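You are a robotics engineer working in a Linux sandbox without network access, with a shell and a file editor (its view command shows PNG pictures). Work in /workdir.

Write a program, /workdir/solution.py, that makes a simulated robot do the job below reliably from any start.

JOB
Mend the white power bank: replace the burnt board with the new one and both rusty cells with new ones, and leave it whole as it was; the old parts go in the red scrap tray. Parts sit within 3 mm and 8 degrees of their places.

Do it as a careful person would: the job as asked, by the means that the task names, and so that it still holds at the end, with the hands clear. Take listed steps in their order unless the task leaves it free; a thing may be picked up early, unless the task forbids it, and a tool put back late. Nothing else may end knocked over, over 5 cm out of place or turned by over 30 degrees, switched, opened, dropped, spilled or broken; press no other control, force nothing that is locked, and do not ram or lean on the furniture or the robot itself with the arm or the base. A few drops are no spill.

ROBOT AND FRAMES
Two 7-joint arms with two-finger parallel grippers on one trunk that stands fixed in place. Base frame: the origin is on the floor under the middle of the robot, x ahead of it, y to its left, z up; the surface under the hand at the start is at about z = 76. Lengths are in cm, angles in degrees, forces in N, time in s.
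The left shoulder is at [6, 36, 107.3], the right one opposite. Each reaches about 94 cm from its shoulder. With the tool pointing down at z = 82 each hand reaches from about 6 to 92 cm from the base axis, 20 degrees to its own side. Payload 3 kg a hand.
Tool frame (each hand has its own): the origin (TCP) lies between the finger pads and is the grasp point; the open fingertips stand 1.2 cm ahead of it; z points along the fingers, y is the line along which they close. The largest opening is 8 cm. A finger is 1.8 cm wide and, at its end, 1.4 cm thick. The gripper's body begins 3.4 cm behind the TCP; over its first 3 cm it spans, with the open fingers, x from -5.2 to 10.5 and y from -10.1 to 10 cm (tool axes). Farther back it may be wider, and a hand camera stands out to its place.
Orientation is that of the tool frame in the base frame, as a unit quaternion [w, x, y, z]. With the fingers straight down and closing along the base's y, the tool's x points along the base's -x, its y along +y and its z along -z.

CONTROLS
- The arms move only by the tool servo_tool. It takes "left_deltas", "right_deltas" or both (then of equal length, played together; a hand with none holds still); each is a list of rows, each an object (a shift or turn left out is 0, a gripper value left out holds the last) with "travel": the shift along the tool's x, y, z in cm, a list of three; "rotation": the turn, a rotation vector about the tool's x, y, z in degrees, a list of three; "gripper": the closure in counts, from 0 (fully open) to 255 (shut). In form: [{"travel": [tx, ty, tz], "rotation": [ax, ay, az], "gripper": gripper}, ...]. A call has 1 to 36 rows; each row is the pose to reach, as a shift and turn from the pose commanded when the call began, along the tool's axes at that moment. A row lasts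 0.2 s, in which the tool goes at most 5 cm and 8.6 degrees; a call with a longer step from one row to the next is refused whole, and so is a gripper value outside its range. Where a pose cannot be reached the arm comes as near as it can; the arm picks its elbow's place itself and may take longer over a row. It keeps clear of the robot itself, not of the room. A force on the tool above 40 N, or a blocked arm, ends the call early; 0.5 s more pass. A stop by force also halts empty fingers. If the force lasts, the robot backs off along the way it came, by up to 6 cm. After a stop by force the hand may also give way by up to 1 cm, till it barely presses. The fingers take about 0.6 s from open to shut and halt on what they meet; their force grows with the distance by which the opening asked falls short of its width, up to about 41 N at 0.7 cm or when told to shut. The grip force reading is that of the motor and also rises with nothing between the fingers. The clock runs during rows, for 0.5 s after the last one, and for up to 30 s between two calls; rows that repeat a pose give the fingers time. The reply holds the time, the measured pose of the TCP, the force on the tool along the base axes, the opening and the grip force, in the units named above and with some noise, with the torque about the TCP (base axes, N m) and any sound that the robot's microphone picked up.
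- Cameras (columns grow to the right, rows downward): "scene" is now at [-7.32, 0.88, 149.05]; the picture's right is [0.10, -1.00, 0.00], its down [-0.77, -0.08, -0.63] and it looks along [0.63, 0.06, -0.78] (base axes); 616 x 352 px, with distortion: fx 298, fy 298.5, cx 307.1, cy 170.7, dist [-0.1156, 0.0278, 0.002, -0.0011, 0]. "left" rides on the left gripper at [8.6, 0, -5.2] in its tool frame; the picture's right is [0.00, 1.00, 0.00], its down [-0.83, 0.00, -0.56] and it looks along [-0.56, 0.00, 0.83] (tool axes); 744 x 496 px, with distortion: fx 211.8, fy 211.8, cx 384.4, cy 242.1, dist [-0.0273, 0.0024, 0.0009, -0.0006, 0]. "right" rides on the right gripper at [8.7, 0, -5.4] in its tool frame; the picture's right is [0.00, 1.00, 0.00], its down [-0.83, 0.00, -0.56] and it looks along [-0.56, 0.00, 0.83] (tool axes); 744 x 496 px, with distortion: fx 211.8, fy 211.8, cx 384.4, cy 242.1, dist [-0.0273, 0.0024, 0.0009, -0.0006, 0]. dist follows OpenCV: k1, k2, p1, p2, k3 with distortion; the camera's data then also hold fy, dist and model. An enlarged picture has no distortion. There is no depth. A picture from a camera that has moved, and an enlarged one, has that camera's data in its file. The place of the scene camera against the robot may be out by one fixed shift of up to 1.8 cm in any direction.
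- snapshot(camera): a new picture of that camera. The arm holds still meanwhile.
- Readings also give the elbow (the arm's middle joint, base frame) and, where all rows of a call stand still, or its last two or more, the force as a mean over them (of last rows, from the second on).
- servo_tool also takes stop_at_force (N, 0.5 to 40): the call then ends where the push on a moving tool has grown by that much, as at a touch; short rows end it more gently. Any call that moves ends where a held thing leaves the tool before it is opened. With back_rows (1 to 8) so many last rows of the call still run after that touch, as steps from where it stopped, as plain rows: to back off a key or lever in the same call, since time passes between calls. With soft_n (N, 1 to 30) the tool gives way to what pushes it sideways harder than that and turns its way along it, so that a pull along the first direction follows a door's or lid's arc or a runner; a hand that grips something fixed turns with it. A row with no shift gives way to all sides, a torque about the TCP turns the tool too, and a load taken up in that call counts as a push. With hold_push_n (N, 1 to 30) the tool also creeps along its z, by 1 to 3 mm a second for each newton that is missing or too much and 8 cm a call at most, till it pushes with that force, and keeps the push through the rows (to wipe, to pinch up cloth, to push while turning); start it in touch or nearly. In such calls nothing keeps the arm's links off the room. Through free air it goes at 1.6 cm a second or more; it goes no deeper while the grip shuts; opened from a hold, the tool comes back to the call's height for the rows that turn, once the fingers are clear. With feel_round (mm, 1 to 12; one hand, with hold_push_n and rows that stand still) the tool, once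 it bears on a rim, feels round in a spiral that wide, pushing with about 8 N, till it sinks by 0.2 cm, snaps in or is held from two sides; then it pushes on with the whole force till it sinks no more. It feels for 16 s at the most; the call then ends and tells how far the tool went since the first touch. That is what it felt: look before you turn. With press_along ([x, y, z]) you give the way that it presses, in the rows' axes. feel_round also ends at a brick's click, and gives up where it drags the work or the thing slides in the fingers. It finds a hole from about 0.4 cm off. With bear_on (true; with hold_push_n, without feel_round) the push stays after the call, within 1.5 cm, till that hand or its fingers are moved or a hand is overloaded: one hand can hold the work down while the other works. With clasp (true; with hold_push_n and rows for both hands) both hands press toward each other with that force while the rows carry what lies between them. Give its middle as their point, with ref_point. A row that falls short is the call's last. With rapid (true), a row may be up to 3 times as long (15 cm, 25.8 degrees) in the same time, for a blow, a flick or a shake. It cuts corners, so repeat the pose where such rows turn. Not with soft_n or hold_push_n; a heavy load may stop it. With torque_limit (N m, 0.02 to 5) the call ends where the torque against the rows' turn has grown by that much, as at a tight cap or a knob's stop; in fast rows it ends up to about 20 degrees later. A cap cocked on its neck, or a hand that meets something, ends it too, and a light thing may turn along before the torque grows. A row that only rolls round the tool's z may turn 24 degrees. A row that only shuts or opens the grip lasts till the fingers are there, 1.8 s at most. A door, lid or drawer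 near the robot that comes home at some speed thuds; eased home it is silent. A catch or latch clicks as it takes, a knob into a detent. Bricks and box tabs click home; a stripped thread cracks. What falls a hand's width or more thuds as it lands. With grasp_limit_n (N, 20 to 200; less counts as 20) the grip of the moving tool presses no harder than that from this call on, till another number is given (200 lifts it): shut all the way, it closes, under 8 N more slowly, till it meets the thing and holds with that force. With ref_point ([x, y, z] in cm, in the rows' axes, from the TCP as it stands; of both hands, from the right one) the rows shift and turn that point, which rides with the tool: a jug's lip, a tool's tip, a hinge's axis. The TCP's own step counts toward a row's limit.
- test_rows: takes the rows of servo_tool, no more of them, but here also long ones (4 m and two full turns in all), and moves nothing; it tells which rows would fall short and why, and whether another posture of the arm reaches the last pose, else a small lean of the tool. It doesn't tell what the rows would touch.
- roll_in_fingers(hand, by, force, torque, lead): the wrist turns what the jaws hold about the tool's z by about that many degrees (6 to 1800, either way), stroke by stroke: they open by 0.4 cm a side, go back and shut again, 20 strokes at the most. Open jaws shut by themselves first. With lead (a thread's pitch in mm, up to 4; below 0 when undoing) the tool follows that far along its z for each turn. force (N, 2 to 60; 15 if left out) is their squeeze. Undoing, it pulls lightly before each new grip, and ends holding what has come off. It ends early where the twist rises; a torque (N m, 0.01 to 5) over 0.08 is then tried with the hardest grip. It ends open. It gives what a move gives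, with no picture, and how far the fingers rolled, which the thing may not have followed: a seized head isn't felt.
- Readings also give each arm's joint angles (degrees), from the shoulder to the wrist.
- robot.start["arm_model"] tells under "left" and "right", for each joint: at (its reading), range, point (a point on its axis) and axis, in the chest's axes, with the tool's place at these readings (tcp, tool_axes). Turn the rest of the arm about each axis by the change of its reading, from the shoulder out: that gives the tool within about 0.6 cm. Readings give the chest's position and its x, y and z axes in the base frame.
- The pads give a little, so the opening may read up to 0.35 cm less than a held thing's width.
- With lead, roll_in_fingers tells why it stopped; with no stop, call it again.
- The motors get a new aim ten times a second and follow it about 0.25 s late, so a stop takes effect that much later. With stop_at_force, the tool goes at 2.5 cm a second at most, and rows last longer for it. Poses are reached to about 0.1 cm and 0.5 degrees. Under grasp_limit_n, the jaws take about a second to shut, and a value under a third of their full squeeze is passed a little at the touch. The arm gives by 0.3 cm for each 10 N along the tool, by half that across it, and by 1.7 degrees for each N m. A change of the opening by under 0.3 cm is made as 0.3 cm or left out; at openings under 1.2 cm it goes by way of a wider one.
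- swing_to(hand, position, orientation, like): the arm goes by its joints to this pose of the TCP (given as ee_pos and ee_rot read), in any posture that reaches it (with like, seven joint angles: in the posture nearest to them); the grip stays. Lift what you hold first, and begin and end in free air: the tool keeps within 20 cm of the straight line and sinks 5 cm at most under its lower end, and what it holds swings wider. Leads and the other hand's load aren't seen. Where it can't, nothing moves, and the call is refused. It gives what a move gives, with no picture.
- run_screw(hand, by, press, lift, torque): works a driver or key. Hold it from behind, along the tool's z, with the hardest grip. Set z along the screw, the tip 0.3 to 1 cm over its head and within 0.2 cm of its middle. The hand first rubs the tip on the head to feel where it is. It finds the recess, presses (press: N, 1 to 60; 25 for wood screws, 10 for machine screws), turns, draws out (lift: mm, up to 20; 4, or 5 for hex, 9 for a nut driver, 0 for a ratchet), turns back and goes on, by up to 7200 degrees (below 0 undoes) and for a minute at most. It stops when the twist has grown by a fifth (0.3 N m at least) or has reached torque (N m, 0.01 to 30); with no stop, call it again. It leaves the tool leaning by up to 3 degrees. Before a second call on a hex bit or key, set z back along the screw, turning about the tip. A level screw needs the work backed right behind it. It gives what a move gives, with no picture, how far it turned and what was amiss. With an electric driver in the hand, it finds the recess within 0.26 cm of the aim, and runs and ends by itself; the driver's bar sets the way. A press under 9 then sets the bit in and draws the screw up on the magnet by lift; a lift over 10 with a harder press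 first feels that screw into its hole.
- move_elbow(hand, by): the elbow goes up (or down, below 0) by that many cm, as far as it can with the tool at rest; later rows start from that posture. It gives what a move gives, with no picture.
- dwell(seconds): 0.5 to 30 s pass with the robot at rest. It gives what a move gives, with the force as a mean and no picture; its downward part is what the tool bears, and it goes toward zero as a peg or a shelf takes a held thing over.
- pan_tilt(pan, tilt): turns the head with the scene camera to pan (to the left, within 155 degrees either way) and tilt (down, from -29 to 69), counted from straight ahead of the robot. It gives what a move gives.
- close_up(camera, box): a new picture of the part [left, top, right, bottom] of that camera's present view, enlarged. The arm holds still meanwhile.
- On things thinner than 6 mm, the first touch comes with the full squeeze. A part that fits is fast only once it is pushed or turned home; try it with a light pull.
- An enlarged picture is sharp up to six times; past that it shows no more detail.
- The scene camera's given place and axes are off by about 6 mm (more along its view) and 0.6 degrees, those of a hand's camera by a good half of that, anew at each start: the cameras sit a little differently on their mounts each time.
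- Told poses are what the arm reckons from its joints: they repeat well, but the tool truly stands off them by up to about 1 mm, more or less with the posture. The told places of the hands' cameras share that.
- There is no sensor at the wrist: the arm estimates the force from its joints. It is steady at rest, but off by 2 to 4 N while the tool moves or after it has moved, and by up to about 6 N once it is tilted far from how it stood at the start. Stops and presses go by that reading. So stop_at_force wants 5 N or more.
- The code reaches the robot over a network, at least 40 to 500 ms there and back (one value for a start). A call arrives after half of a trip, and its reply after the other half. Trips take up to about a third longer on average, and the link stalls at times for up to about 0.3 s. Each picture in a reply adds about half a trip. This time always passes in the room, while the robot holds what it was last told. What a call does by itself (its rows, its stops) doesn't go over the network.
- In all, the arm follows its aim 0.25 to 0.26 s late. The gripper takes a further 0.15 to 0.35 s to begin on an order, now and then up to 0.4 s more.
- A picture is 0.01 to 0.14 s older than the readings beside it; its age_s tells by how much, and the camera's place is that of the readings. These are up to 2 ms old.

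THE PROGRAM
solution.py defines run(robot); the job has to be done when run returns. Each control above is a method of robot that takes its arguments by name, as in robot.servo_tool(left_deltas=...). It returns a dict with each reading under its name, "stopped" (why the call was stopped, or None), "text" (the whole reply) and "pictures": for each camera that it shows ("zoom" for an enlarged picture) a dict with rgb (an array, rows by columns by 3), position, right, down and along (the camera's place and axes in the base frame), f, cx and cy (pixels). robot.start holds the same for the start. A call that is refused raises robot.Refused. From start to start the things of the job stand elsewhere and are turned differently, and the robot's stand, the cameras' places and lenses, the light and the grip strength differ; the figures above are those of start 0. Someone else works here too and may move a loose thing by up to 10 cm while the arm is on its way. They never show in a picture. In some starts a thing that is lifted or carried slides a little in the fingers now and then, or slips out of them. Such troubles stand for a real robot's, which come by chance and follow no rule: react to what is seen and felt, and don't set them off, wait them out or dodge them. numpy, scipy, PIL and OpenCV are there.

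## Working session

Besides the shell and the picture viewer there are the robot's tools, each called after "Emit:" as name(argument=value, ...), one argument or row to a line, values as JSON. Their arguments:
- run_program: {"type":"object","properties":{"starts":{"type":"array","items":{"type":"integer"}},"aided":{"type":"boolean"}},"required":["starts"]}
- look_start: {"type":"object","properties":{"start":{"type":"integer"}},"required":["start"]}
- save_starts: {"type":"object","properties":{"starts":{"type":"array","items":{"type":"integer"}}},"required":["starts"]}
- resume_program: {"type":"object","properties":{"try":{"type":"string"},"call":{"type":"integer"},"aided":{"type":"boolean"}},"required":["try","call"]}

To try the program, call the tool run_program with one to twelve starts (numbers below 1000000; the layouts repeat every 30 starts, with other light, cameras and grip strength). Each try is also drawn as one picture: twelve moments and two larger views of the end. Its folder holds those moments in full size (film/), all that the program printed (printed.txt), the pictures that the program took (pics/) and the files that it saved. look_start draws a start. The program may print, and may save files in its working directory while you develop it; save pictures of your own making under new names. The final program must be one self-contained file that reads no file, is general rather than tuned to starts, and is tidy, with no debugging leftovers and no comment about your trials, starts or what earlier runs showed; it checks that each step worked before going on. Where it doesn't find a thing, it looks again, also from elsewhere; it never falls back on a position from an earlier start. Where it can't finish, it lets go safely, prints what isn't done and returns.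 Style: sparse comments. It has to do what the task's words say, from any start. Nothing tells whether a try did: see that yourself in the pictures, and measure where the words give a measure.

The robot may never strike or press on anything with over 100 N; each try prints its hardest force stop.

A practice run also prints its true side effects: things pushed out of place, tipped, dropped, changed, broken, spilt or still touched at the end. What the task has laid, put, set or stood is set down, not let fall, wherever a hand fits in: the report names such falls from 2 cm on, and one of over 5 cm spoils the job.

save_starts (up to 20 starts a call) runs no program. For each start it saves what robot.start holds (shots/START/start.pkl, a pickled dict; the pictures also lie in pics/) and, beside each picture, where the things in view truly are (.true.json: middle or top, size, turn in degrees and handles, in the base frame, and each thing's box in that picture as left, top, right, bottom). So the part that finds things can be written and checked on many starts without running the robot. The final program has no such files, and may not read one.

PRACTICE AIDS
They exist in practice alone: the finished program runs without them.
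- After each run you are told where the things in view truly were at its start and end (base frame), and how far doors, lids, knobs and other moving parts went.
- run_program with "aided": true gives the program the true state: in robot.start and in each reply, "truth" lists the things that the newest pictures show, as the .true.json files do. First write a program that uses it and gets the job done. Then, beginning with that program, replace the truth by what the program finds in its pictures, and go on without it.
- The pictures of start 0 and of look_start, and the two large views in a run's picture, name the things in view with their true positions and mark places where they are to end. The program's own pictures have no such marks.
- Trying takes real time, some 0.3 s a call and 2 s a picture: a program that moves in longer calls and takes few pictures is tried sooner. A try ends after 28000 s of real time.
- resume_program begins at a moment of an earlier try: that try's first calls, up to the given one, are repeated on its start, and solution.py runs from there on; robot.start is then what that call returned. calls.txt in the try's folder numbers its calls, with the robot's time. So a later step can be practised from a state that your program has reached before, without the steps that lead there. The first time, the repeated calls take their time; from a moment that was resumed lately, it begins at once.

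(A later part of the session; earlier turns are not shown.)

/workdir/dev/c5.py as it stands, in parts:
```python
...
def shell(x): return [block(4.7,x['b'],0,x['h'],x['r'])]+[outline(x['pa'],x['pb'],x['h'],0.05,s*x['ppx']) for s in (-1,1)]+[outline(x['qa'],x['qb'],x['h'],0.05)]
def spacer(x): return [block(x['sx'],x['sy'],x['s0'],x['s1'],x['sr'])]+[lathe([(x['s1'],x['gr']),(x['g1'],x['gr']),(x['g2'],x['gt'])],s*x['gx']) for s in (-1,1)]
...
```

```bash
cd /workdir && cat dev/p4_arm.py dev/p5_bench.py
```

```text
# ---------------------------------------------------------------- an arm

def spin_of(T):
    Q = T @ DOWN
    return np.degrees(np.arctan2(Q[..., 1, 0] - Q[..., 0, 1], Q[..., 0, 0] + Q[..., 1, 1]))


def tool_pose(x, y, z, tilt_x=0.0, tilt_y=0.0, spin=0.0):
    return shift(x, y, z) @ turn(tilt_x, tilt_y) @ turn(z=spin) @ DOWN


def row(v):
    return {'travel': v[:3].tolist(), 'rotation': v[3:].tolist()}


class Arm:
    def __init__(self, robot, side):
        self.robot, self.side = robot, side
        self.sign = 1 if side == 'left' else -1
        self.shoulder = np.array([6, 36 * self.sign, 107.3])
        self.middle = -75 * self.sign
        self.rest = tool_pose(42, 48 * self.sign, 107)
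        self.read(robot.start)
        self.aim = self.at
        self.lens = robot.start['pictures'][side]
        self.mount = self.told_mount = inv(self.at) @ camera_pose(self.lens)
        self.load = self.grip = self.hold = None

    def read(self, reply):
        w, x, y, z = reply[self.side + '_ee_rot']
        self.at = pose(reply[self.side + '_ee_pos'], Rotation.from_quat([x, y, z, w]).as_matrix())
        self.width, self.elbow = reply[self.side + '_gripper_width'], reply[self.side + '_elbow']
        self.stopped, self.text = reply.get('stopped'), reply.get('text', '')

    def span(self, T):
        """From shoulder to wrist; the arm is straight at 72."""
        axis = T[..., :3, 2]
        wrist = T[..., :3, 3] - 21 * axis - self.shoulder
        return norm(wrist - 8.8 * unit(wrist - axis * (wrist * axis).sum(-1, keepdims=True)))

    def strain(self, T):
        tilt, spin, span = 180 - lean(T), abs(wrap(spin_of(T) - self.middle)), self.span(T)
        cost = tilt / 15 + (spin / 80) ** 2 + (np.maximum(span - 60, 34 - span).clip(0) / 4) ** 2
        return np.where((tilt < 57) & (spin < 135) & (span < 69), cost, np.inf)

    def within_reach(self, T, span):
        while self.span(T) > span:
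            T = pose(0.3 * unit((self.shoulder - T[:3, 3]) * [1, 1, 0])) @ T
        return T

    def stance(self, T):
        """A tool pose as place, tilt from straight down, and spin counted round the wrist's middle."""
        tilt = unit(np.cross([0, 0, -1.0], T[:3, 2])) * (180 - lean(T))
        return np.r_[T[:3, 3], tilt[:2], self.middle + wrap(spin_of(T) - self.middle)]

    def path(self, poses, pace, swivel):
        stances, path = [self.stance(T) for T in poses], []
        for a, b in zip(stances, stances[1:]):
            d = b - a
            count = int(max(norm(d[:3]) / pace, (norm(d[3:5]) + abs(d[5])) / swivel)) + 1
            path += [tool_pose(*(a + d * k / count)) for k in range(1, count + 1)]
        return path

    def rows(self, path):
        return [row(untwist(inv(self.aim) @ T)) for T in path]

    def servo(self, rows, **options):
        self.read(self.robot.servo_tool(**{self.side + '_deltas': rows}, **options))
        self.aim = self.aim @ twist(np.r_[rows[-1]['travel'], rows[-1]['rotation']])
        if self.stopped or 'hold_push_n' in options or self.miss(self.aim) > 0.8:
            self.aim = self.at
        if self.load:
            self.load.T = self.at @ self.hold

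    def miss(self, T):
        v = untwist(inv(self.at) @ T)
        return max(norm(v[:3]), norm(v[3:]) / 8)

    def go(self, *goals, pace=4.5, touch=None):
        """Moves straight through the goals; False if a touch or anything else ended the move early."""
        options = {'stop_at_force': touch} if touch else {}
        path = self.path([self.aim, *goals], pace, 8)
        path += path[-1:] * 2
        for k in range(0, len(path), 21):
            self.servo(self.rows(path[k:k + 21]), **options)
            if self.stopped or self.miss(path[:k + 21][-1]) > 0.8:
                return False
        return True

    def settle(self, T):
        """The servo skips tiny steps, so each axis that is off steps away and comes back."""
        fine = np.array([0.03, 0.03, 0.15, 0.2, 0.2, 0.25])
        for _ in range(5):
            error = untwist(inv(self.at) @ T)
            wrong = abs(error) > fine
            if not wrong.any():
                break
            away = wrong * -np.sign(error) * np.repeat((0.16, 0.7), 3)
            self.servo([row(away)] * 2 + [row(wrong * (error - 0.7 * error.clip(-fine, fine)))] * 4)

    def reaches(self, *goals):
        rows = self.rows(self.path([self.aim, *goals], 60, 60))
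        return 'fall short' not in self.robot.test_rows(**{self.side + '_deltas': rows})['text']

    def jaws(self, width):
        self.servo([{**row(np.zeros(6)), 'gripper': int(round(255 * (1 - width / 8)))}] * 2)

    def close_up(self, box):
        picture = self.robot.close_up(camera=self.side, box=[int(v) for v in box])['pictures']['zoom']
        self.at = pose(self.at[:3, 3], (camera_pose(picture) @ inv(self.told_mount))[:3, :3])
        return View(picture, self.at @ self.mount, [(fingers(self.width), self.at)])

    def look(self, P, border=12):
        """A picture that just takes in the points P."""
        Q = apply(inv(self.at @ self.mount), P)
        flat = Q[:, :2] / Q[:, 2:].clip(2)
        bend = 1 + self.lens['dist'][0] * (flat ** 2).sum(1, keepdims=True).clip(0, 3)
        u = flat * bend * self.lens['f'] + [self.lens['cx'], self.lens['cy']]
        size = np.array(self.lens['rgb'].shape[1::-1])
        u = u.clip(0, size)
        half = size / 2 * np.clip(((np.ptp(u, axis=0) + 2 * border) / size).max(), 0.18, 1)
        middle = ((u.min(0) + u.max(0)) / 2).clip(half, size - half)
        return self.close_up(np.r_[middle - half, middle + half])

    def overview(self):
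        height, width = self.lens['rgb'].shape[:2]
        left = self.lens['cx'] - 0.37 * width
        view = self.close_up([left, 0, left + 0.74 * width, 0.74 * height])
        if self.load:
            view.blockers.append(self.load.body)
        return view

    def find_camera(self):
        """Learns from its own fingers where the camera really sits."""
        seen = []
        for width in (4, 1.4, 8):
            self.jaws(width)
            view = self.look(apply(self.at, grid((-1, 1), (-width / 2 - 1.5, width / 2 + 1.5), (-1, 1.3))), 25)
            view.blockers = []
            seen.append((view, fingers(self.width)))

        def scene(x):
            return [(view, solids, inv(self.told_mount @ twist(x))) for view, solids in seen]

        fits = [fit(scene, [spread] * 3 + [0.3] * 3) for spread in (0.3, 0.45, 0.6)]
        x, shares = max(fits, key=lambda result: result[1].sum())
        self.mount = self.told_mount @ twist(x)
        return shares.min() > 0.5


# ---------------------------------------------------------------- the bench

class Bench:
    """Maps of the bench seen from above: where it is bare, and how high the clutter stands."""
    STEP, SHAPE = 0.25, (240, 400)
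    MARGINS = ((0.3, 0.1, np.inf), (0.8, 0.2, 4), (1.6, 0.3, 1.5))

    def __init__(self, middle):
        self.corner = middle[:2] - self.STEP * np.array(self.SHAPE) / 2
        self.places = self.corner + self.STEP * grid(*map(np.arange, self.SHAPE))
        self.tint = self.bare = None
        self.clutter = np.full(self.SHAPE, -np.inf)

    def cells(self, P):
        return tuple(((P[..., :2] - self.corner) / self.STEP + 0.5).clip(0, np.array(self.SHAPE) - 1).astype(int).T)

    def widen(self, image, radius):
        size = 2 * int(np.ceil(radius / self.STEP)) + 1
        disc = cv2.getStructuringElement(cv2.MORPH_ELLIPSE, (size, size))
        return cv2.dilate(image.astype(np.float32), disc).astype(image.dtype)

    def distance(self, mask):
        return self.STEP * ndimage.distance_transform_edt(~mask)

    def stack(self, P):
        heights = np.full(self.SHAPE, -np.inf)
        np.maximum.at(heights, self.cells(P), P[:, 2])
        return heights

    def level(self, view, image, z):
        """The image laid on the level plane at height z."""
        lens = np.array([[view.f, 0, view.centre[0]], [0, view.f, view.centre[1]], [0, 0, 1]])
        plane = np.array([[0, self.STEP, self.corner[0]], [self.STEP, 0, self.corner[1]], [0, 0, z], [0, 0, 1]])
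        return cv2.warpPerspective(image, lens @ inv(view.T)[:3] @ plane, self.SHAPE[::-1],
                                   flags=cv2.INTER_LINEAR | cv2.WARP_INVERSE_MAP, borderValue=(np.nan,) * 4)

    def relief(self, views):
        """Points where the edges of most pictures meet, each the best one along its lines of sight."""
        greys = [cv2.GaussianBlur(view.mask(brightness), (0, 0), 0.6) for view in views]
        heights, agreement = BENCH + np.arange(-0.6, 16, 0.3), []
        for z in heights:
            total, count = np.zeros((2,) + self.SHAPE, np.float32), np.zeros(self.SHAPE, np.float32)
            for view, grey in zip(views, greys):
                image = self.level(view, grey, z)
                slope = np.array([cv2.Sobel(image, -1, dx, 1 - dx, scale=1 / 8) for dx in (0, 1)])
                slope /= cv2.magnitude(*slope) + 2.5
                count += np.isfinite(slope[0])
                total += cv2.patchNaNs(slope, 0)
            agreement.append(cv2.blur(cv2.magnitude(*total) / (count + 5), (3, 3)))
        agreement = np.array(agreement)
        level, *cell = np.nonzero((agreement > 0.3) & (agreement == ndimage.maximum_filter1d(agreement, 5, 0)))
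        P, score = np.c_[self.corner + self.STEP * np.transpose(cell), heights[level]], agreement[(level, *cell)]
        wins, seen, through = np.zeros((3, len(P)))
        for view, grey in zip(views, greys):
            u = view.pixels(P)
            pixel = tuple(u.clip(0, view.size - 1).round().astype(int).T[::-1])
            shown = view.inside(u) & np.isfinite(grey[pixel])
            best = np.zeros_like(grey)
            np.maximum.at(best, pixel, score * shown)
            wins += shown & (score > 0.95 * cv2.dilate(best, np.ones((3, 3)))[pixel])
            seen += shown
            wood = self.wooden(view.mask(warmth), view.mask(greenness))
            through += shown & ndimage.binary_erosion(wood, iterations=3)[pixel]
        P = P[(wins > 0.35 * (seen + 2)) & (through < 1) & (seen > 4)]
        return P[cKDTree(P).query_ball_point(P, 1.0, return_length=True) > 6]

    def wooden(self, warm, greenish):
        return np.hypot(warm - self.tint[0], greenish - self.tint[1]) < 0.6 * norm(self.tint)

    def chart(self, views, things):
        tint = np.ma.median(np.ma.masked_invalid(
            [[self.level(view, view.mask(colour), BENCH) for colour in (warmth, greenness)] for view in views]), 0)
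        self.tint = np.ma.median(tint[:, 40:160].reshape(2, -1), 1).filled()
        self.bare = ndimage.binary_opening(self.wooden(*tint.filled(np.nan)), iterations=3)
        on_bench = self.distance(~np.maximum.accumulate(self.bare, axis=0)) > 1.5
        known = np.isfinite(self.stack(np.concatenate([thing.points for thing in things])))
        counts = on_bench & (self.distance(~self.bare) < 0.8) & (self.distance(known) > 0.8)
        self.clutter = np.where(counts, self.stack(self.relief(views)), -np.inf)
        self.clutter[self.clutter < BENCH + 1] = -np.inf

    def heights(self, things):
        """The heights of clutter and things, grown by each margin."""
        tops = np.maximum(self.clutter, self.stack(np.concatenate([thing.points for thing in things])))
        return [self.widen(np.maximum(tops, BENCH), wide) + high for wide, high, _ in self.MARGINS]

    def crowding(self, heights, P):
        cells = self.cells(P)
        return next((cost for tops, (_, _, cost) in zip(heights, self.MARGINS) if (P[:, 2] < tops[cells]).any()), 0)
```

```bash
cd /workdir && cat dev/p6_job.py
```

```text
# ---------------------------------------------------------------- the job

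SURVEY = ((-7, 30), (4, 24), (-3, 16), (8, 11), (-8, 5), (2, -1))
LIKE, SHARE = 0.95, 0.5


def upright(T, point):
    """T stood straight about one of its points."""
    return pose(apply(T, point)) @ turn(z=heading(T)) @ pose(-np.asarray(point, float))


def gripping(T, grip):
    """Where the tool holds a thing that lies at T, with the fingers clear of the bench."""
    G = T @ grip.pose
    lowest = (G[..., 2, :3] @ TIPS.T).min(-1) + G[..., 2, 3]
    G[..., 2, 3] += (BENCH + 0.35 - lowest).clip(0, 0.9)
    return G


class Job:
    def __init__(self, robot):
        self.robot = robot
        self.arms = [Arm(robot, side) for side in ('right', 'left')]
        self.arm = self.bench = None
        self.bank = Thing('power bank', BANK, state='mounted')
        self.shell = Thing('shell', SHELL, state='mounted')
        self.burnt = Thing('burnt board', BURNT, state='mounted')
        self.spacer = Thing('spacer', SPACER, state='mounted')
        self.slots = [Thing('cell', CELL, state='mounted') for _ in SLOTS]
        self.tray = Thing('scrap tray', TRAY)
        self.cells = [Thing('new cell', CELL) for _ in range(2)]
        self.board = Thing('new board', BOARD)
        self.things = [self.bank, self.shell, self.burnt, self.spacer, *self.slots, self.tray, *self.cells, self.board]
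        self.rusty = []

    def others(self, *without):
        return [thing for thing in self.things if thing.T is not None and thing not in without]

    def in_bank(self, z, x=0.0):
        return self.bank.T @ shift(x, 0, z)

    # ------------------------------------------------------------ moving about

    def use(self, arm):
        for other in self.arms:
            if other is not arm and other.miss(other.rest) > 1:
                self.arm = other
                self.hover(other.rest)
        self.arm = arm

    def hover(self, T, above=0.0):
        """Travels to a place over T, high enough to clear everything on the way."""
        arm = self.arm
        T, lift = raised(T, above), BENCH
        if self.bench:
            P = hand(arm.width)
            if arm.load:
                P = np.r_[P, apply(arm.hold, arm.load.kind.skin)]
            tops = self.bench.heights(self.others(arm.load))[-1]
            for step in [arm.aim, *arm.path([arm.aim, T], 1.5, 8)]:
                Q = apply(step, P)
                lift = max(lift, step[2, 3] + 0.7 + (tops[self.bench.cells(Q)] - Q[:, 2]).max())
        ends = [raised(end, max(0, min(lift, 108) - end[2, 3])) for end in (arm.aim, T)]
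        if arm.elbow[2] < 112:
            arm.read(self.robot.move_elbow(hand=arm.side, by=10))
        for end in ends:
            if arm.miss(end) > 0.3 and not arm.go(end):
                self.check_grip()
                if not arm.go(end):
                    raise Trouble(f'the {arm.side} arm is held up')

    def heights(self, thing, at_bank):
        """What is in the hand's way; the grips are made to fit between the parts in the bank."""
        return self.bench.heights([other for other in self.others(thing)
                                   if other is self.bank or not (at_bank and other.state == 'mounted')])

    def ranked(self, arm, poses, costs, P, heights):
        """Yields the cost and number of the tool poses that are free, the cheapest first."""
        costs, waiting = costs + arm.strain(poses), []
        for k in np.argsort(costs)[:np.isfinite(costs).sum()]:
            while waiting and waiting[0][0] <= costs[k]:
                yield heapq.heappop(waiting)
            cost = costs[k] + self.bench.crowding(heights, apply(poses[k], P))
            if np.isfinite(cost):
                heapq.heappush(waiting, (cost, k))
        yield from sorted(waiting)

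    def reachable(self, poses, ranked, before=()):
        """The number of the first of the ranked poses that the arm can get to."""
        failed = []
        for _, k in ranked:
            if all(norm(untwist(inv(poses[k]) @ T) / np.repeat((8, 25), 3)) > 1 for T in failed):
                if self.arm.reaches(*before, raised(poses[k], 10), poses[k]):
                    return k
                failed.append(poses[k])
            if len(failed) == 4:
                break
        return None

    # ------------------------------------------------------------ finding things

    def find_bank(self):
        views = [View(picture) for picture in self.robot.start['pictures'].values()]
        for pan, tilt in ((0, 50), (25, 45), (-25, 45), (0, 62), (None, None)):
            score, T = find(BANK, views, grid(np.arange(25., 90), np.arange(-45., 45)), loose=False)
            if score > 0.8:
                self.bank.T = T
                return
            if pan is None:
                raise Trouble('the power bank is not to be seen')
            self.use(None)
            self.robot.pan_tilt(pan=pan, tilt=tilt)
            views = [View(self.robot.snapshot(camera='scene')['pictures']['scene'])]

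    def overviews(self, jitter=0.0):
        views = []
        for arm in sorted(self.arms, key=lambda arm: arm is not self.arm):
            self.use(arm)
            if not arm.load and arm.width < 7.5:
                arm.jaws(8)
            for k, (dx, dy) in enumerate(SURVEY):
                x, y = self.bank.T[:2, 3] + [dx + arm.sign, dy * arm.sign] + random.uniform(-jitter, jitter, 2)
                self.hover(arm.within_reach(tool_pose(x, y, 104 + 3 * (k % 2)), 66))
                views.append(arm.overview())
        return views

    def spot(self, thing, views):
        """Looks for a loose thing in the views, with all the other known things blanked out."""
        views = [view.without([other.body for other in self.others(thing) if other.kind is not TRAY]) for view in views]
        if thing.T is not None and likeness(thing.kind, views, thing.T[None])[0] > 1.1:
            return True
        score, T = find(thing.kind, views, self.bench.places[::3], thing.kind is not TRAY)
        thing.T = T if score > LIKE else None
        return score > LIKE

    def survey(self):
        for jitter in (0, 4, 7):
            views = self.overviews(jitter)
            if not self.bench:
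                self.bench = Bench(self.bank.T[:3, 3])
                self.bank.T = find(BANK, views, self.bank.T[:2, 3] + grid((-1, 0, 1), (-1, 0, 1)), loose=False)[1]
                self.shell.T = self.in_bank(SHELL_SEAT)
            missing = [thing.name for thing in self.things if thing.state == 'loose' and not self.spot(thing, views)]
            self.bench.chart(views, self.others(*[arm.load for arm in self.arms]))
            if not missing:
                return
        raise Trouble(f'the {missing[0]} is not to be found')

    def refit(self, thing, views, spread):
        """Fits a thing's model to the views; False if they do not show it there."""
        blockers = [other.body for other in self.others(thing) if other.state != 'loose']
        T, share = fit_pose(views, thing.kind.solids, thing.T, thing.centre, spread, blockers, thing.T)
        if share > SHARE:
            thing.T = T
        return share > SHARE

    def examine(self, thing, grip):
        """Finds the exact pose from over the grip and from straight above; returns the views."""
        arm, views = self.arm, []
        spread = (0.2, 0.2, 0.1, 0.4, 0.4, 1) if thing.state == 'mounted' else (0.4, 0.4, 0.4, 4, 4, 4)
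        for back in (6, 0):
            G = gripping(thing.T, grip)
            self.hover(arm.within_reach(pose(-back * G[:3, 0] * [1, 1, 0]) @ raised(G, 4), 69))
            views.append(arm.look(thing.points, 20))
            if not any(self.refit(thing, views, np.multiply(spread, scale)) for scale in (1, 2)):
                raise Lost(thing)
        return views

    # ------------------------------------------------------------ places to put things

    def free(self, thing, poses, heights, floor):
        P = thing.kind.skin[::5]
        return np.array([heights[self.bench.cells(apply(T, P))].max() < floor + 0.35 for T in poses])

    def spots(self, thing):
        """Bare places on the bench, away from the work that is still to be done."""
        bench = self.bench
        tops = bench.heights(self.others(thing))[-1]
        room = bench.distance(~bench.bare | (tops > BENCH + 0.5))
        tall = bench.distance(tops > BENCH + 4)
        places = grid(np.arange(-20, 12, 2), np.arange(-40, 41, 2)) + self.bank.T[:2, 3]
        places = places[room[bench.cells(places)] > norm(thing.kind.skin[:, :2]).max() + 1.5]
        costs = norm(places - self.bank.T[:2, 3]) / 12 + (11 - tall[bench.cells(places)]).clip(0) / 3
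        for other in self.others(thing):
            if other.state == 'loose':
                costs += ((22 if other is self.tray else 16) - norm(places - other.centre[:2])).clip(0) / 3
        poses = [shift(*place, BENCH) @ turn(z=spin) for place in places for spin in range(0, 360, 30)]
        return np.reshape(poses, (-1, 4, 4)), np.repeat(costs, 12)

    def scrap_spots(self, thing):
        """Free places on the tray's floor; a cell may be let go with one end a little raised."""
        if thing.kind is RUSTY:
            rests = [(turn(y=side * (90 - slope)), slope / 12) for side in (-1, 1) for slope in (0, 12, 22, 30)]
        else:
            rests = [(UPRIGHT, 0)]
        v = grid(np.arange(-4.5, 5, 1.5), (-3.3, -1.7, 0, 1.7, 3.3), (TRAY_FLOOR,), (0,), (0,), range(0, 360, 15))
        tops = self.bench.heights(self.others(thing))[1]
        poses, costs = [], []
        for rest, cost in rests:
            T = raised(self.tray.T, -self.tray.T[2, 3]) @ resting(thing.kind, rest, v)
            T = T[self.free(thing, T, tops, BENCH + TRAY_FLOOR)]
            poses.append(T)
            costs.append(cost + (4 - norm(T[:, :3, :3] @ thing.kind.middle + T[:, :3, 3] - self.tray.centre)).clip(0) / 6)
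        return np.concatenate(poses), np.concatenate(costs)

    def seats(self, thing, z, x):
        return np.array([self.in_bank(z, x) @ turn(z=spin) for spin in thing.kind.spins if spin % 90 == 0
                         and spin % 180 == 0]), np.zeros(2)

    # ------------------------------------------------------------ picking up

    def plan(self, thing, goals, seating):
        """The best arm and grip for taking a thing to one of the goals."""
        spun = thing.T @ np.array([turn(z=spin) for spin in thing.kind.spins if thing.state == 'loose' or spin % 180 == 0])
        poses, costs = goals(thing)
        here, there = self.heights(thing, thing.state == 'mounted'), self.heights(thing, seating)
        options = []
        for arm in self.arms:
            for grip in thing.kind.grips:
                takes = gripping(spun, grip)
                take = list(self.ranked(arm, takes, 0, grip.hand, here))
                if take and (grip.exact or not seating):
                    puts = poses @ inv(spun[take[0][1]]) @ takes[take[0][1]]
                    put = list(itertools.islice(self.ranked(arm, puts, costs, grip.hand, there), 60))
                    if put:
                        cost = grip.cost + take[0][0] + put[0][0] + 0.5 * (arm is not self.arm)
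                        options.append((cost, arm, grip, takes, take, puts, put))
        for _, arm, grip, takes, take, puts, put in sorted(options, key=lambda option: option[0])[:8]:
            self.use(arm)
            k = self.reachable(takes, take)
            if k is not None and self.reachable(puts, put, [raised(takes[k], 10)]) is not None:
                thing.T = spun[k]
                return grip
        return None

    def pick(self, thing, grip):
        arm = self.arm
        arm.jaws(grip.opening)
        self.examine(thing, grip)
        if lean(thing.T) < 2.5:
            thing.T = upright(thing.T, grip.pose[:3, 3])
        G = gripping(thing.T, grip)
        self.hover(G, 4)
        if not arm.go(G, touch=7) and not arm.go(G, pace=0.2, touch=7):
            raise Lost(thing)
        arm.settle(G)
        if not self.refit(thing, [arm.look(thing.points, 20)], (0.06, 0.06, 0.04, 0.3, 0.3, 0.5)):
            raise Lost(thing)
        arm.jaws(0)
        if abs(arm.width - grip.width) > 0.1 + 0.08 * grip.width:
            arm.jaws(grip.opening)
            raise Lost(thing)
        arm.hold = twist(untwist(inv(arm.at) @ thing.T @ grip.pose) * [1, 0, 1, 0, 1, 0]) @ inv(grip.pose)
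        arm.load, arm.grip = thing, grip
        out = {SHELL: 8.5, RUSTY: 2, CELL: 2}.get(thing.kind, 1.5)
        thing.state = 'held'
        arm.go(raised(arm.aim, out), pace=0.5)
        self.check_grip()

    def check_grip(self):
        arm = self.arm
        if arm.load and arm.width < arm.grip.width / 2:
            raise Lost(self.let_go())

    def check_hold(self, view):
        """Measures how the load sits in the fingers."""
        arm, thing = self.arm, self.arm.load
        self.check_grip()
        fits = [fit_pose([view], thing.kind.solids, arm.at @ arm.hold, arm.at[:3, 3], spread, axes=arm.at)
                for spread in ((0.05, 0.03, 0.05, 0.2, 0.5, 0.3), (0.4, 0.03, 0.5, 0.2, 6, 0.3))]
        T, share = fits[int(fits[1][1] > fits[0][1] + 0.05)]
        if share > SHARE:
            thing.T, arm.hold = T, inv(arm.at) @ T
        return share > SHARE

    def let_go(self):
        arm, thing = self.arm, self.arm.load
        arm.load, thing.state = None, 'loose'
        arm.jaws(arm.grip.opening)
        return thing

    def take(self, thing, goals, seating=False):
        """Picks a thing up; one that cannot be taken as the goal needs it is first laid somewhere better."""
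        if self.arm.load is thing:
            return True
        grip = self.plan(thing, goals, seating)
        if grip:
            self.pick(thing, grip)
            return True
        grip = self.plan(thing, self.spots, False)
        if not grip:
            raise Trouble(f'there is no way to take the {thing.name}')
        self.pick(thing, grip)
        self.lay(thing, self.spots)
        return False

    # ------------------------------------------------------------ putting down

    def choose(self, thing, goals, seating):
        arm = self.arm
        poses, costs = goals(thing)
        puts = poses @ inv(arm.hold)
        k = self.reachable(puts, self.ranked(arm, puts, costs, arm.grip.hand, self.heights(thing, seating)))
        return None if k is None else poses[k]

    def lower(self, G, slow):
        """Goes down till the load touches; returns how far over G that was."""
        arm = self.arm
        there = pose(arm.aim[:3, 3] + [0, 0, G[2, 3] - arm.at[2, 3]], arm.aim[:3, :3])
        if arm.at[2, 3] < G[2, 3] + slow or arm.go(raised(there, slow), touch=7):
            arm.go(raised(there, -0.4), pace=0.1, touch=6)
        self.check_grip()
        return arm.at[2, 3] - G[2, 3]

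    def lay(self, thing, goals):
        arm = self.arm
        for _ in range(4):
            self.hover(arm.aim)
            self.check_hold(arm.look(thing.points, 25))
            goal = self.choose(thing, goals, False)
            if goal is None:
                return False
            self.hover(goal @ inv(arm.hold), 3)
            before = arm.hold
            self.check_hold(arm.look(thing.points, 25))
            if norm(untwist(inv(before) @ arm.hold) / np.repeat((0.3, 3), 3)) > 1:
                continue
            G = goal @ inv(arm.hold)
            arm.go(raised(G, arm.at[2, 3] - G[2, 3]))
            if self.lower(G, 0.6) < 0.4:
                self.let_go()
                arm.go(raised(arm.aim, 4), pace=1)
                return True
        return False

    def seat(self, thing, z, x, base, entry):
        """Lowers a held part into its seat in the bank; it first meets its counterpart at the height entry."""
        arm = self.arm
        goal = self.choose(thing, lambda thing: self.seats(thing, z, x), True)
        if goal is None:
            self.lay(thing, self.spots)
            return False
        offset = inv(self.bank.T) @ goal
        self.hover(goal @ inv(arm.hold), entry + 1)
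        self.check_hold(arm.look(thing.points, 25))
        for height in (entry + 0.9, entry + 0.6):
            G = raised(goal, height) @ inv(arm.hold)
            arm.go(raised(G, arm.at[2, 3] - G[2, 3]))
            arm.go(G, touch=7)
            view = arm.look(np.r_[thing.points, apply(self.bank.T, hoop(5.3, 3.3, (3.2,)))], 5)
            self.check_hold(view)
            self.refit(self.bank, [view], (0.1, 0.1, 0.05, 0.1, 0.1, 0.3))
            goal = self.bank.T @ offset
            if base:
                self.refit(base, [view], (0.1, 0.1, 0.03, 0.2, 0.2, 0.6))
                goal[:2] = (upright(base.T, (0, 0, 0.9)) @ turn(z=180 * (base.T[:3, 0] @ goal[:3, 0] < 0)))[:2]
        G = goal @ inv(arm.hold)
        arm.settle(raised(G, arm.at[2, 3] - G[2, 3]))
        short = self.lower(G, entry + 0.3)
        if short > 0.2 + 0.3 * (thing is self.shell):
            arm.servo([row(np.zeros(6))] * 3, hold_push_n=10, feel_round=3)
            short = arm.at[2, 3] - G[2, 3]
        if short > 0.2 + 0.3 * (thing is self.shell):
            arm.go(raised(arm.aim, entry + 1 - short), pace=0.5)
            return False
        self.let_go()
        thing.state = 'mounted'
        arm.go(raised(arm.aim, 4), pace=1)
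        if not self.refit(thing, [arm.look(thing.points, 20)], (0.1, 0.1, 0.1, 1, 1, 1)):
            raise Lost(thing)
        return True

    # ------------------------------------------------------------ the steps

    def persist(self, thing, attempt):
        for _ in range(7):
            try:
                if attempt():
                    return
            except Lost as lost:
                self.survey()
        raise Trouble(f'the {thing.name} could not be put in its place')

    def park(self, thing):
        self.persist(thing, lambda: self.take(thing, self.spots) and self.lay(thing, self.spots))

    def scrap(self, thing):
        self.persist(thing, lambda: self.take(thing, self.scrap_spots) and self.lay(thing, self.scrap_spots))
        thing.state = 'scrapped'

    def mount(self, thing, z, entry, x=0.0, base=None):
        self.persist(thing, lambda: self.take(thing, lambda thing: self.seats(thing, z, x), True)
                     and self.seat(thing, z, x, base, entry))

    def prepare(self):
        for arm in self.arms:
            if not any(arm.find_camera() for _ in range(2)):
                raise Trouble(f'the {arm.side} camera does not show the fingers')
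        self.find_bank()
        self.survey()
        self.use(min(self.arms, key=lambda arm: arm.span(self.bank.T @ shift(z=20) @ DOWN)))
        self.hover(tool_pose(*self.bank.T[:2, 3], 96, spin=heading(self.bank.T) % 180 - 90 + self.arm.middle / 3))
        views = [self.arm.look(self.bank.points)]
        if not any(self.refit(self.bank, views, (size, size, 0.1, 0.1, 0.1, 4 * size)) for size in (0.5, 1)):
            raise Trouble('the vice is not to be seen')
        self.shell.T, self.burnt.T = self.in_bank(SHELL_SEAT), self.in_bank(BOARD_SEAT)
        self.spacer.T = self.in_bank(SPACER_SEAT)
        for cell, x in zip(self.slots, SLOTS):
            cell.T = self.in_bank(CELL_SEAT, x)

    def sort_cells(self):
        arm = self.arm
        views = []
        for back, spin in ((3, 0), (-3, arm.middle / 3), (0, arm.middle)):
            x, y = self.bank.T[:2, 3]
            self.hover(arm.within_reach(tool_pose(x - back, y, 94, spin=spin), 68))
            views.append(arm.look(np.concatenate([cell.points for cell in self.slots]), 20))
            fresh = [shade(views, green, apply(cell.T, hoop(0.62, 0.62, (6.39,)))[None]).mean() for cell in self.slots]
            order = np.argsort(fresh)
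            if fresh[order[2]] > fresh[order[1]] + 0.4:
                self.rusty = sorted(order[:2])
                for k in self.rusty:
                    self.slots[k].name, self.slots[k].kind = 'rusty cell', RUSTY
                return
        raise Trouble('the rusty cells cannot be told from the good ones')

    def press_shell(self):
        arm = self.arm
        arm.jaws(0)
        top = pose(apply(self.bank.T, (0, 0, SHELL_SEAT + 7.69 + 1.22)), arm.aim[:3, :3])
        arm.go(raised(top, 1))
        self.lower(top, 1)
        arm.servo([row(np.zeros(6))] * 10, hold_push_n=25)
        arm.go(raised(top, 4), pace=1)

    def steps(self):
        def cell(k):
            return lambda: self.mount(self.cells[k], CELL_SEAT, 1.3, SLOTS[self.rusty[k]])

        return [('find the parts', self.prepare),
                ('take the shell off', lambda: self.park(self.shell)),
                ('scrap the burnt board', lambda: self.scrap(self.burnt)),
                ('take the spacer off', lambda: self.park(self.spacer)),
                ('find the rusty cells', self.sort_cells),
                ('scrap the first rusty cell', lambda: self.scrap(self.slots[self.rusty[0]])),
                ('scrap the second rusty cell', lambda: self.scrap(self.slots[self.rusty[1]])),
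                ('put in the first new cell', cell(0)),
                ('put in the second new cell', cell(1)),
                ('put the spacer back', lambda: self.mount(self.spacer, SPACER_SEAT, 0.4)),
                ('put in the new board', lambda: self.mount(self.board, BOARD_SEAT, 0.6, base=self.spacer)),
                ('put the shell back', lambda: self.mount(self.shell, SHELL_SEAT, 7.4, base=self.spacer)),
                ('press the shell home', self.press_shell),
                ('clear the hands', lambda: self.use(None))]


def run(robot):
    job = Job(robot)
    for _, step in job.steps():
        step()
```

```bash
cd /workdir && cat dev/dbg.py tools/mk.sh tools/lg.py dev/off2.py dev/off3.py
```

```text
# ================================================================ development wrapper
import pickle, time, os, traceback, glob
np.set_printoptions(precision=2, suppress=True, linewidth=220)
_S = {'n': 0, 'f': None, 't': 0, 'calls': 0, 'truth': {}, 't0': time.time()}
def LOG(*a):
    print(f"[{_S['calls']} {_S['t']:.0f}s]", *a, file=_S['f'], flush=True)
class _Robot:
    def __init__(self, r): self.r = r; self.start = r.start; self.Refused = r.Refused
    def __getattr__(self, k):
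        f = getattr(self.r, k)
        def g(**kw):
            out = f(**kw); _S['calls'] += 1; _S['t'] = out.get('t', _S['t'])
            txt = out.get('text', '')
            heard = [l for l in txt.split('\n') if 'heard' in l or 'feel' in l or 'felt' in l]
            opts = {a: b for a, b in kw.items() if 'deltas' not in a}
            if k != 'test_rows' and (out.get('stopped') or heard or 'hold_push_n' in kw or k == 'move_elbow'):
                side = 'left' if 'left_deltas' in kw or kw.get('hand') == 'left' else 'right'
                LOG('   ', k, opts, 'STOP:', out.get('stopped'), heard, out.get(side + '_ee_pos'), 'F', out.get(side + '_force'), 'w', out.get(side + '_gripper_width'))
            if k == 'test_rows' and 'fall short' in txt: LOG('    test_rows:', txt[:230].replace('\n', ' '))
            for s in ('left', 'right'):
                if s + '_elbow' in out and out[s + '_elbow'][2] < 112: LOG('    low elbow', s, out[s + '_elbow'])
            if 'truth' in out: _S['truth'] = out['truth']
            return out
        return g
def _draw(v, solids, T, blockers, text):
    im = v.rgb[:, :, ::-1].copy()
    P, _ = rims(v, solids, inv(v.T) @ T, blockers)
    for u in v.pixels(apply(T, P)): cv2.circle(im, (int(u[0] * 16), int(u[1] * 16)), 12, (255, 0, 255), -1, cv2.LINE_AA, 4)
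    cv2.putText(im, text, (4, 14), 0, 0.5, (0, 255, 255), 1)
    return im
_fit_pose = fit_pose
def fit_pose(views, solids, T, centre, spread, blockers=(), axes=np.eye(4)):
    T1, share = _fit_pose(views, solids, T, centre, spread, blockers, axes)
    F = pose(centre, axes[:3, :3]); _S['n'] += 1
    name = next((n for n, k in globals().items() if isinstance(k, Kind) and k.solids is solids), '?')
    LOG(f"    fit{_S['n']:03d} {name} v{len(views)} sp{spread[0]:.2f} share {share:.2f} d", untwist(inv(F) @ T1 @ inv(T) @ F), 'at', T1[:3, 3], f'h{heading(T1):.1f} l{lean(T1):.1f}')
    cv2.imwrite(f"fit{_S['n']:03d}.jpg", _draw(views[-1], solids, T1, blockers, f"{_S['n']} {name} {share:.2f}"), [1, 80])
    pickle.dump(([_pack(v) for v in views], name, T, centre, spread, [(_name(s), t) for s, t in blockers], axes, T1), open(f"fit{_S['n']:03d}.pkl", 'wb'))
    return T1, share
def _name(solids):
    return next((n for n, k in globals().items() if isinstance(k, Kind) and k.solids is solids), None) or -2 * solids[0].corners[:, 1].max()
def _pack(v):
    return dict(jpg=cv2.imencode('.jpg', v.rgb, [1, 97])[1], f=v.f, cx=v.centre[0], cy=v.centre[1], T=v.T, blockers=[(_name(s), t) for s, t in v.blockers])
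_find = find
def find(kind, views, places, loose=True):
    sc, T = _find(kind, views, places, loose)
    LOG('    find', next(n for n, k in globals().items() if k is kind), f'{sc:.2f}', None if T is None else (apply(T, kind.middle), f'h{heading(T):.0f} l{lean(T):.0f}'))
    return sc, T
def _wrap(cls, name, before=None, after=None):
    f = getattr(cls, name)
    def g(self, *a, **k):
        if before: before(self, *a, **k)
        try: r = f(self, *a, **k)
        except Lost as e:
            if not getattr(e, 'logged', 0): e.logged = 1; LOG('  LOST', e.args[0].name, 'in', name, 'line', traceback.extract_tb(e.__traceback__)[-1].lineno)
            raise
        if after: after(self, r, *a, **k)
        return r
    setattr(cls, name, g)
def _gd(g): return None if g is None else (untwist(inv(DOWN) @ g.pose)[[0, 2, 4, 5]], g.width)
def _survey_saved(self, views, things):
    _S['sv'] = _S.get('sv', 0) + 1
    pickle.dump(([_pack(v) for v in views], self.corner, [(t.name, _name(t.kind.solids), t.T, t.state) for t in things]), open(f"survey{_S['sv']}.pkl", 'wb'))
_wrap(Bench, 'chart', _survey_saved)
_wrap(Job, 'plan', after=lambda s, r, t, *a: LOG('  plan', t.name, s.arm.side, _gd(r), None if r is None else s.arm.stance(gripping(t.T, r))))
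_wrap(Job, 'choose', after=lambda s, r, t, *a: LOG('  choose', None if r is None else (s.arm.stance(r @ inv(s.arm.hold)), f'lean {lean(r):.0f}')))
_wrap(Job, 'pick', after=lambda s, r, t, g: LOG('  picked', t.name, 'w', s.arm.width, 'hold', untwist(s.arm.hold @ g.pose)))
_wrap(Job, 'lower', after=lambda s, r, G, *a: LOG(f'  lower short {r:.2f}', untwist(inv(G) @ s.arm.at)))
_wrap(Job, 'check_hold', after=lambda s, r, v: LOG('  hold', r, untwist(s.arm.hold @ s.arm.grip.pose), 'w', s.arm.width))
_wrap(Arm, 'settle', after=lambda s, r, T: LOG('  settled', untwist(inv(T) @ s.at)))
_wrap(Arm, 'find_camera', after=lambda s, r: LOG('  camera', r, untwist(inv(s.told_mount) @ s.mount)))
for _n in ('seat', 'lay', 'examine', 'hover'): _wrap(Job, _n)
def _state(job):
    kinds = {k: n for n, k in globals().items() if isinstance(k, Kind)}
    return dict(things=[{**t.__dict__, 'kind': kinds[t.kind]} for t in job.things], bench=job.bench and job.bench.__dict__, rusty=job.rusty,
                arm=job.arm and job.arm.side, arms=[(a.mount, a.told_mount, a.aim, {**a.lens, 'rgb': np.zeros(a.lens['rgb'].shape[:2], bool)}) for a in job.arms], calls=_S['calls'])
def _restore(job, st):
    for t, d in zip(job.things, st['things']): t.__dict__.update(d); t.kind = globals()[d['kind']]
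    job.bench = Bench.__new__(Bench); job.bench.__dict__.update(st['bench']); job.rusty = st['rusty']
    for a, (m, tm, aim, lens) in zip(job.arms, st['arms']):
        a.mount, a.told_mount, a.aim, a.lens = m, tm, aim, lens
        if a.side == st['arm']: job.arm = a
    _S['calls'] = st['calls']
_steps = Job.steps
def _logged_steps(job):
    first = 0
    if RESUME:
        first = RESUME[1]; _restore(job, pickle.load(open(f'/workdir/runs/{RESUME[0]}/state{first:02d}.pkl', 'rb')))
    def step(k, name, f):
        def g():
            LOG(f'STEP {k} {name}  (real {time.time() - _S["t0"]:.0f}s)')
            if k: pickle.dump(_state(job), open(f'state{k:02d}.pkl', 'wb'))
            try: f()
            except BaseException: LOG(traceback.format_exc()); raise
        return g
    return [(name, step(k, name, f)) for k, (name, f) in enumerate(_steps(job)) if first <= k <= LAST or k == len(_steps(job)) - 1]
Job.steps = _logged_steps
_run = run
def run(robot):
    _S['f'] = open('log.txt', 'w'); r = _Robot(robot)
    if RESUME: r.start = {**robot.start, 'pictures': {s: robot.snapshot(camera=s)['pictures'][s] for s in ('left', 'right')}}
    try: _run(r)
    except Exception as e: print('EXC', repr(e))
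    LOG('END')
#!/bin/bash
# mk.sh [RESUME tuple] [LAST] [extra file]
cd /workdir; cat dev/p[1-9]_*.py dev/dbg.py $3 > solution.py; echo "RESUME = ${1:-None}; LAST = ${2:-99}" >> solution.py; python -c "import ast;ast.parse(open('solution.py').read())"
import sys,re,glob
r=sys.argv[1]; d=glob.glob(f'/workdir/runs/{r}')[0] if '_' in r else sorted(glob.glob(f'/workdir/runs/*_start{r}'))[-1]
a,b=(int(sys.argv[2]),int(sys.argv[3])) if len(sys.argv)>3 else (0,99)
level=int(sys.argv[4]) if len(sys.argv)>4 else 1
k=0
for l in open(d+'/log.txt'):
    m=re.search(r'STEP (\d+)',l)
    if m: k=int(m[1])
    if not a<=k<=b or re.match(r'^ *[~^]*$',l): continue
    m=re.search(r'share (\S+)',l)
    if level<2 and m and float(m[1])>0.6: continue
    if level<2 and ('settled' in l or 'force on the tool changed by as much' in l): continue
    if level<1 and (' hold True' in l or 'choose (' in l or 'picked' in l or ' find ' in l and k==0 or 'camera True' in l): continue
    l=re.sub(r'stopped in (row \d+) \(\w+ hand\): the force on the tool changed by as much as was asked;.*?tool got',r'touch \1',l)
    l=re.sub(r' +',' ',l).replace('[ ','[').replace(' ]',']').replace('array','').replace('servo_tool ','')
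    l=re.sub(r'(?<![\d.])0\.(\d)',r'.\1',l); l=re.sub(r'-?(?<![\d.])0\.(?!\d)','0',l); l=re.sub(r'^\[(\d+) \d+s\]',r'\1',l)
    print(l.rstrip()[:260])
import sys,json,glob,pickle,time,os
for p in sorted(glob.glob('/workdir/dev/p[1-9]_*.py')): exec(compile(open(p).read(),p,'exec'))
np.set_printoptions(precision=3,suppress=True,linewidth=200)
def draw(v,items,scale=1,text=''):
    im=cv2.resize(v.rgb[:,:,::-1],None,fx=scale,fy=scale,interpolation=cv2.INTER_CUBIC)
    for solids,T in items:
        P,_=rims(v,solids,inv(v.T)@T,[i for i in items if i[0] is not solids])
        for u in (v.pixels(apply(T,P))+0.5)*scale-0.5: cv2.circle(im,(int(u[0]*16),int(u[1]*16)),12,(255,0,255),-1,cv2.LINE_AA,4)
    cv2.putText(im,text,(4,14),0,0.5,(0,255,255),1)
    return im
def sheet(ims,cols,path='/workdir/pics/m.png',sc=1):
    ims=[cv2.resize(i,None,fx=sc,fy=sc,interpolation=cv2.INTER_AREA) for i in ims]
    h=max(i.shape[0] for i in ims); w=max(i.shape[1] for i in ims); M=np.zeros((-(-len(ims)//cols)*h,cols*w,3),np.uint8)
    for k,i in enumerate(ims): M[k//cols*h:k//cols*h+i.shape[0],k%cols*w:k%cols*w+i.shape[1]]=i if i.ndim==3 else i[...,None]
    cv2.imwrite(path,M)
def loadpic(path):
    j=json.load(open(path+'.json')); j['rgb']=cv2.imread(path+'.png')[:,:,::-1].copy(); return j
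def truths(s):
    seen={}
    for c in ('scene','left','right'):
        for t in json.load(open(f'/workdir/shots/{s%30}/pics/000_{c}.true.json'))['things']: seen[(t['name'],tuple(t.get('centre',t.get('top'))))]=t
    return list(seen.values())
import sys,json,glob,pickle,time,os
exec(open('/workdir/dev/off2.py').read())
KINDS={n:k for n,k in list(globals().items()) if isinstance(k,Kind)}
def sol(n): return KINDS[n].solids if isinstance(n,str) else fingers(n)
def unpack(p):
    return View({**p,'rgb':cv2.imdecode(p['jpg'],1)},p['T'],[(sol(n),t) for n,t in p['blockers']])
def rundir(r): return glob.glob(f'/workdir/runs/{r}')[0] if '_' in r else sorted(glob.glob(f'/workdir/runs/*_start{r}'))[-1]
def loadsurvey(r,k=1):
    V,corner,th=pickle.load(open(f'{rundir(r)}/survey{k}.pkl','rb'))
    return [unpack(p) for p in V],Bench(corner+Bench.STEP*np.array(Bench.SHAPE)/2),[Thing(n,KINDS[k],T,s) for n,k,T,s in th]
def loadfit(r,k):
    V,name,T,centre,spread,bl,axes,T1=pickle.load(open(f'{rundir(r)}/fit{k:03d}.pkl','rb'))
    return [unpack(p) for p in V],KINDS[name].solids,T,centre,spread,[(sol(n),t) for n,t in bl],axes,T1
def showmap(b,things=()):
    H=np.maximum(b.clutter,BENCH-1)
    im=cv2.applyColorMap(((H-BENCH+1)*15).clip(0,255).astype(np.uint8),cv2.COLORMAP_TURBO)
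    im[b.bare&(H<BENCH)]=(60,80,100)
    for t in things: im[b.cells(t.points)]=255
    return im
```

```bash
cd /workdir && python tools/lg.py 017_start0 0 13 1 | cut -c1-200; ls runs/017_start0 | grep -v '^fit' | head -50; nproc
```

```text
0 STEP 0 find the parts (real 0s)
6 camera True [.13 -.15 .01 .05 -.14 -.1]
12 camera True [-.15 -.48 -.95 0 0 .15]
12 find BANK 1.28 (([55.49, 5.62, 78.05]), 'h90 l0')
38 find BANK 1.26 (([55.19, 5.96, 78.05]), 'h-90 l0')
38 find TRAY 1.26 (([54.77, 24.23, 77.25]), 'h90 l0')
38 find CELL 1.30 (([42.91, -9.42, 79.21]), 'h-22 l1')
38 find CELL 1.24 (([43.5 , 3.97, 79.21]), 'h-8 l1')
38 find BOARD 1.17 (([63.09, -18.61, 77.64]), 'h-84 l3')
40 STEP 1 take the shell off (real 123s)
43 plan shell right (([0 , -6.6, 0 , 0]), 2.85) [54.91 6.01 86.17 -.02 -.04 89.99]
52 {} STOP: None ['heard: pop'] [54.96, 5.99, 94.69] F [-.4, -.7, -1.5] w 2.85
52 picked shell w 2.85 hold [.03 0 0 0 .19 0]
53 hold True [.02 -.01 -.01 -.05 .19 -.05] w 2.85
54 choose (([48.92, -25.97, 82.59, .19, -.05, 89.95]), 'lean 0')
56 hold True [.02 -.01 -.01 -.05 .2 -.01] w 2.85
59 lower short -.05 [-.01 -.04 .05 .03 .12 .08]
61 STEP 2 scrap the burnt board (real 197s)
64 plan burnt board left (([0 , -1.6, 0 , 0]), .24) [54.91 6.01 87.35 -.02 -.04 -90.01]
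74 picked burnt board w .23 hold [0 0 -.1 0 .15 0]
75 hold True [.01 .01 -.11 .04 .17 -.02] w .23
76 choose (([56.47, 25.7 , 77.89, -.17, -.04, -90.46]), 'lean 0')
78 hold True [.02 .01 -.12 .1 .22 -.06] w .23
81 lower short -.03 [.02 -.05 .03 .1 .06 .15]
83 STEP 3 take the spacer off (real 264s)
85 plan spacer left (([0 , -1.35, 0 , 0]), 2.3) [54.91 6.01 86.22 -.02 -.04 -90.01]
97 picked spacer w 2.3 hold [-.04 0 0 0 .06 0]
98 hold True [-.05 0 0 .03 -.01 -.05] w 2.3
99 choose (([50.9 , 46.05, 77.35, .03, -.02, -60.05]), 'lean 0')
101 hold True [-.06 0 0 .02 -.05 -.09] w 2.3
104 lower short -.04 [.03 -.02 .04 -.24 -.03 -.19]
106 STEP 4 find the rusty cells (real 334s)
109 STEP 5 scrap the first rusty cell (real 341s)
111 plan rusty cell left (([0 , -5.9, 30. , 0]), 1.75) [54.92 9.16 84.67 29.98 -.05 -90.]
122 picked rusty cell w 1.73 hold [.06 0 0 0 .11 0]
124 hold True [.05 0 0 -.2 .07 -.26] w 1.73
125 choose (([52.5 , 27.96, 80.17, -29.16, -7.36, -75.75]), 'lean 60')
127 hold True [.06 0 -.01 -.18 -.15 -.23] w 1.73
130 lower short -.17 [.03 .01 .18 .14 -.45 -.23]
132 STEP 6 scrap the second rusty cell (real 418s)
134 plan rusty cell left (([0 , -5.9, -30. , 0]), 1.75) [54.91 4.96 84.67 -30.02 -.03 -90.02]
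147 fit032 CELL v1 sp.06 share .00 d [0 0 0 0 0 0] at [54.97 4.83 78.72] h-90.1 l.0
147 LOST rusty cell in pick line 1038
174 find SHELL .96 (([48.81, -25.59, 80.11]), 'h90 l3')
174 find SPACER 1.06 (([70.68, -36.06, 76.81]), 'h-91 l4')
177 plan rusty cell left (([0 , -5.9, -30. , 0]), 1.75) [54.97 4.83 84.62 -30. .05 -90.1]
182 fit034 CELL v2 sp.20 share .51 d [.04 0 -.02 -.1 -.17 -.15] at [54.9 4.89 78.77] h-90.3 l.2
189 fit035 CELL v1 sp.06 share .00 d [0 0 0 0 0 0] at [54.91 4.91 78.77] h-90.3 l.0
189 LOST rusty cell in pick line 1038
215 find SHELL .97 (([48.82, -25.45, 80.06]), 'h-90 l1')
215 find SPACER 1.06 (([70.72, -36.47, 76.78]), 'h89 l2')
218 plan rusty cell left (([0 , -5.9, -30. , 0]), 1.75) [54.91 4.91 84.67 -30. .18 -90.34]
226 fit038 CELL v1 sp.06 share .00 d [0 0 0 0 0 0] at [54.95 4.86 78.73] h-90.6 l.0
226 LOST rusty cell in pick line 1038
252 find SHELL .98 (([48.8 , -25.6 , 79.98]), 'h-90 l1')
252 find SPACER 1.05 (([70.73, -36.3 , 76.79]), 'h90 l1')
254 plan rusty cell right (([0 , -5.9, 20. , 0]), 1.75) [54.95 4.86 84.63 -20. .2 89.44]
265 picked rusty cell w 1.73 hold [.03 0 .12 0 .15 0]
267 hold True [.03 0 .12 -.22 .06 -.17] w 1.73
268 choose (([52.34, 19.75, 80.26, -.54, -40.06, -.69]), 'lean 60')
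270 hold True [.02 0 .13 -.19 .02 -.14] w 1.73
273 lower short -.18 [.25 .11 .02 -.27 -.37 .06]
275 STEP 7 put in the first new cell (real 746s)
277 plan new cell right (([0 , -5.7, 0 , 0]), 1.75) [42.93 -9.46 81.72 .9 .44 68.39]
292 picked new cell w 1.75 hold [-.01 0 .04 0 -.16 0]
293 choose (([54.92, 9.16, 84.51, -.18, -.04, 89.99]), 'lean 0')
296 hold True [0 0 .03 -.11 -.18 0] w 1.75
299 hold True [.01 0 .03 -.14 -.14 0] w 1.75
302 hold True [.02 0 .03 -.16 -.05 0] w 1.75
309 lower short -.01 [-.04 -.01 .01 .01 -.14 -.21]
312 STEP 8 put in the second new cell (real 835s)
314 plan new cell right (([0 , -5.7, 0 , 0]), 1.75) [43.51 3.93 81.71 .84 .25 52.05]
323 picked new cell w 1.75 hold [-.01 0 -.04 0 -.12 0]
324 choose (([54.98, 4.89, 84.43, -.13, -.08, 89.96]), 'lean 0')
327 hold True [-.02 0 -.04 -.01 -.17 0] w 1.75
330 hold True [-.01 0 -.04 -.05 -.02 0] w 1.75
333 hold True [-.01 0 -.04 -.03 0 -.01] w 1.75
337 lower short .01 [-.02 .02 -.02 .02 -.07 -.06]
340 STEP 9 put the spacer back (real 902s)
340 plan spacer right None None
340 plan spacer right None None
340 Traceback (most recent call last):
 File "solution.py", line 1344, in g
 try: f()
 File "solution.py", line 1239, in <lambda>
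 ('put the spacer back', lambda: self.mount(self.spacer, SPACER_SEAT, .4)),
 File "solution.py", line 1182, in mount
 self.persist(thing, lambda: self.take(thing, lambda thing: self.seats(thing, z, x), True)
 and self.seat(thing, z, x, base, entry))
 File "solution.py", line 1168, in persist
 if attempt():
 File "solution.py", line 1182, in <lambda>
 self.persist(thing, lambda: self.take(thing, lambda thing: self.seats(thing, z, x), True)
 File "solution.py", line 1082, in take
 raise Trouble(f'there is no way to take the {thing.name}')
<run_path>.Trouble: there is no way to take the spacer
340 END
calls.txt
film
film.png
log.txt
pics
printed.txt
solution.py
state01.pkl
state02.pkl
state03.pkl
state04.pkl
state05.pkl
state06.pkl
state07.pkl
state08.pkl
state09.pkl
survey1.pkl
survey2.pkl
survey3.pkl
survey4.pkl
2
```

View /workdir/start0/pics/000_scene.png

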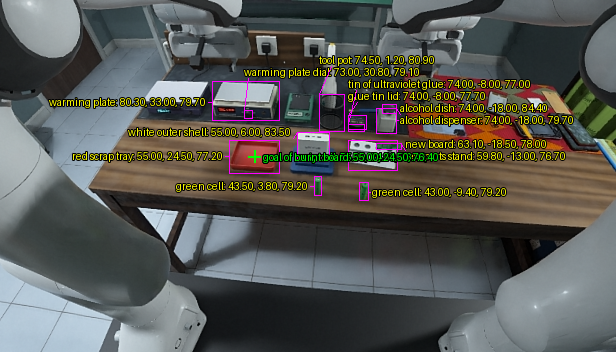

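```bash
cd /workdir && cat > dev/x1.py <<'E'
_r0=_restore
def _restore(job, st):
    _r0(job, st); s4=pickle.load(open('/workdir/runs/017_start0/state04.pkl','rb'))
    job.spacer.T=s4['things'][3]['T']; job.shell.T=s4['things'][1]['T']
E
tools/mk.sh "('017_start0',9)" 99 dev/x1.py; sed -n 335,345p runs/017_start0/calls.txt | cut -c1-200
```

```text
335 633.8 s servo_tool
336 635.3 s servo_tool
337 640.0 s servo_tool
338 641.5 s servo_tool
339 643.8 s servo_tool
340 644.4 s close_up
```

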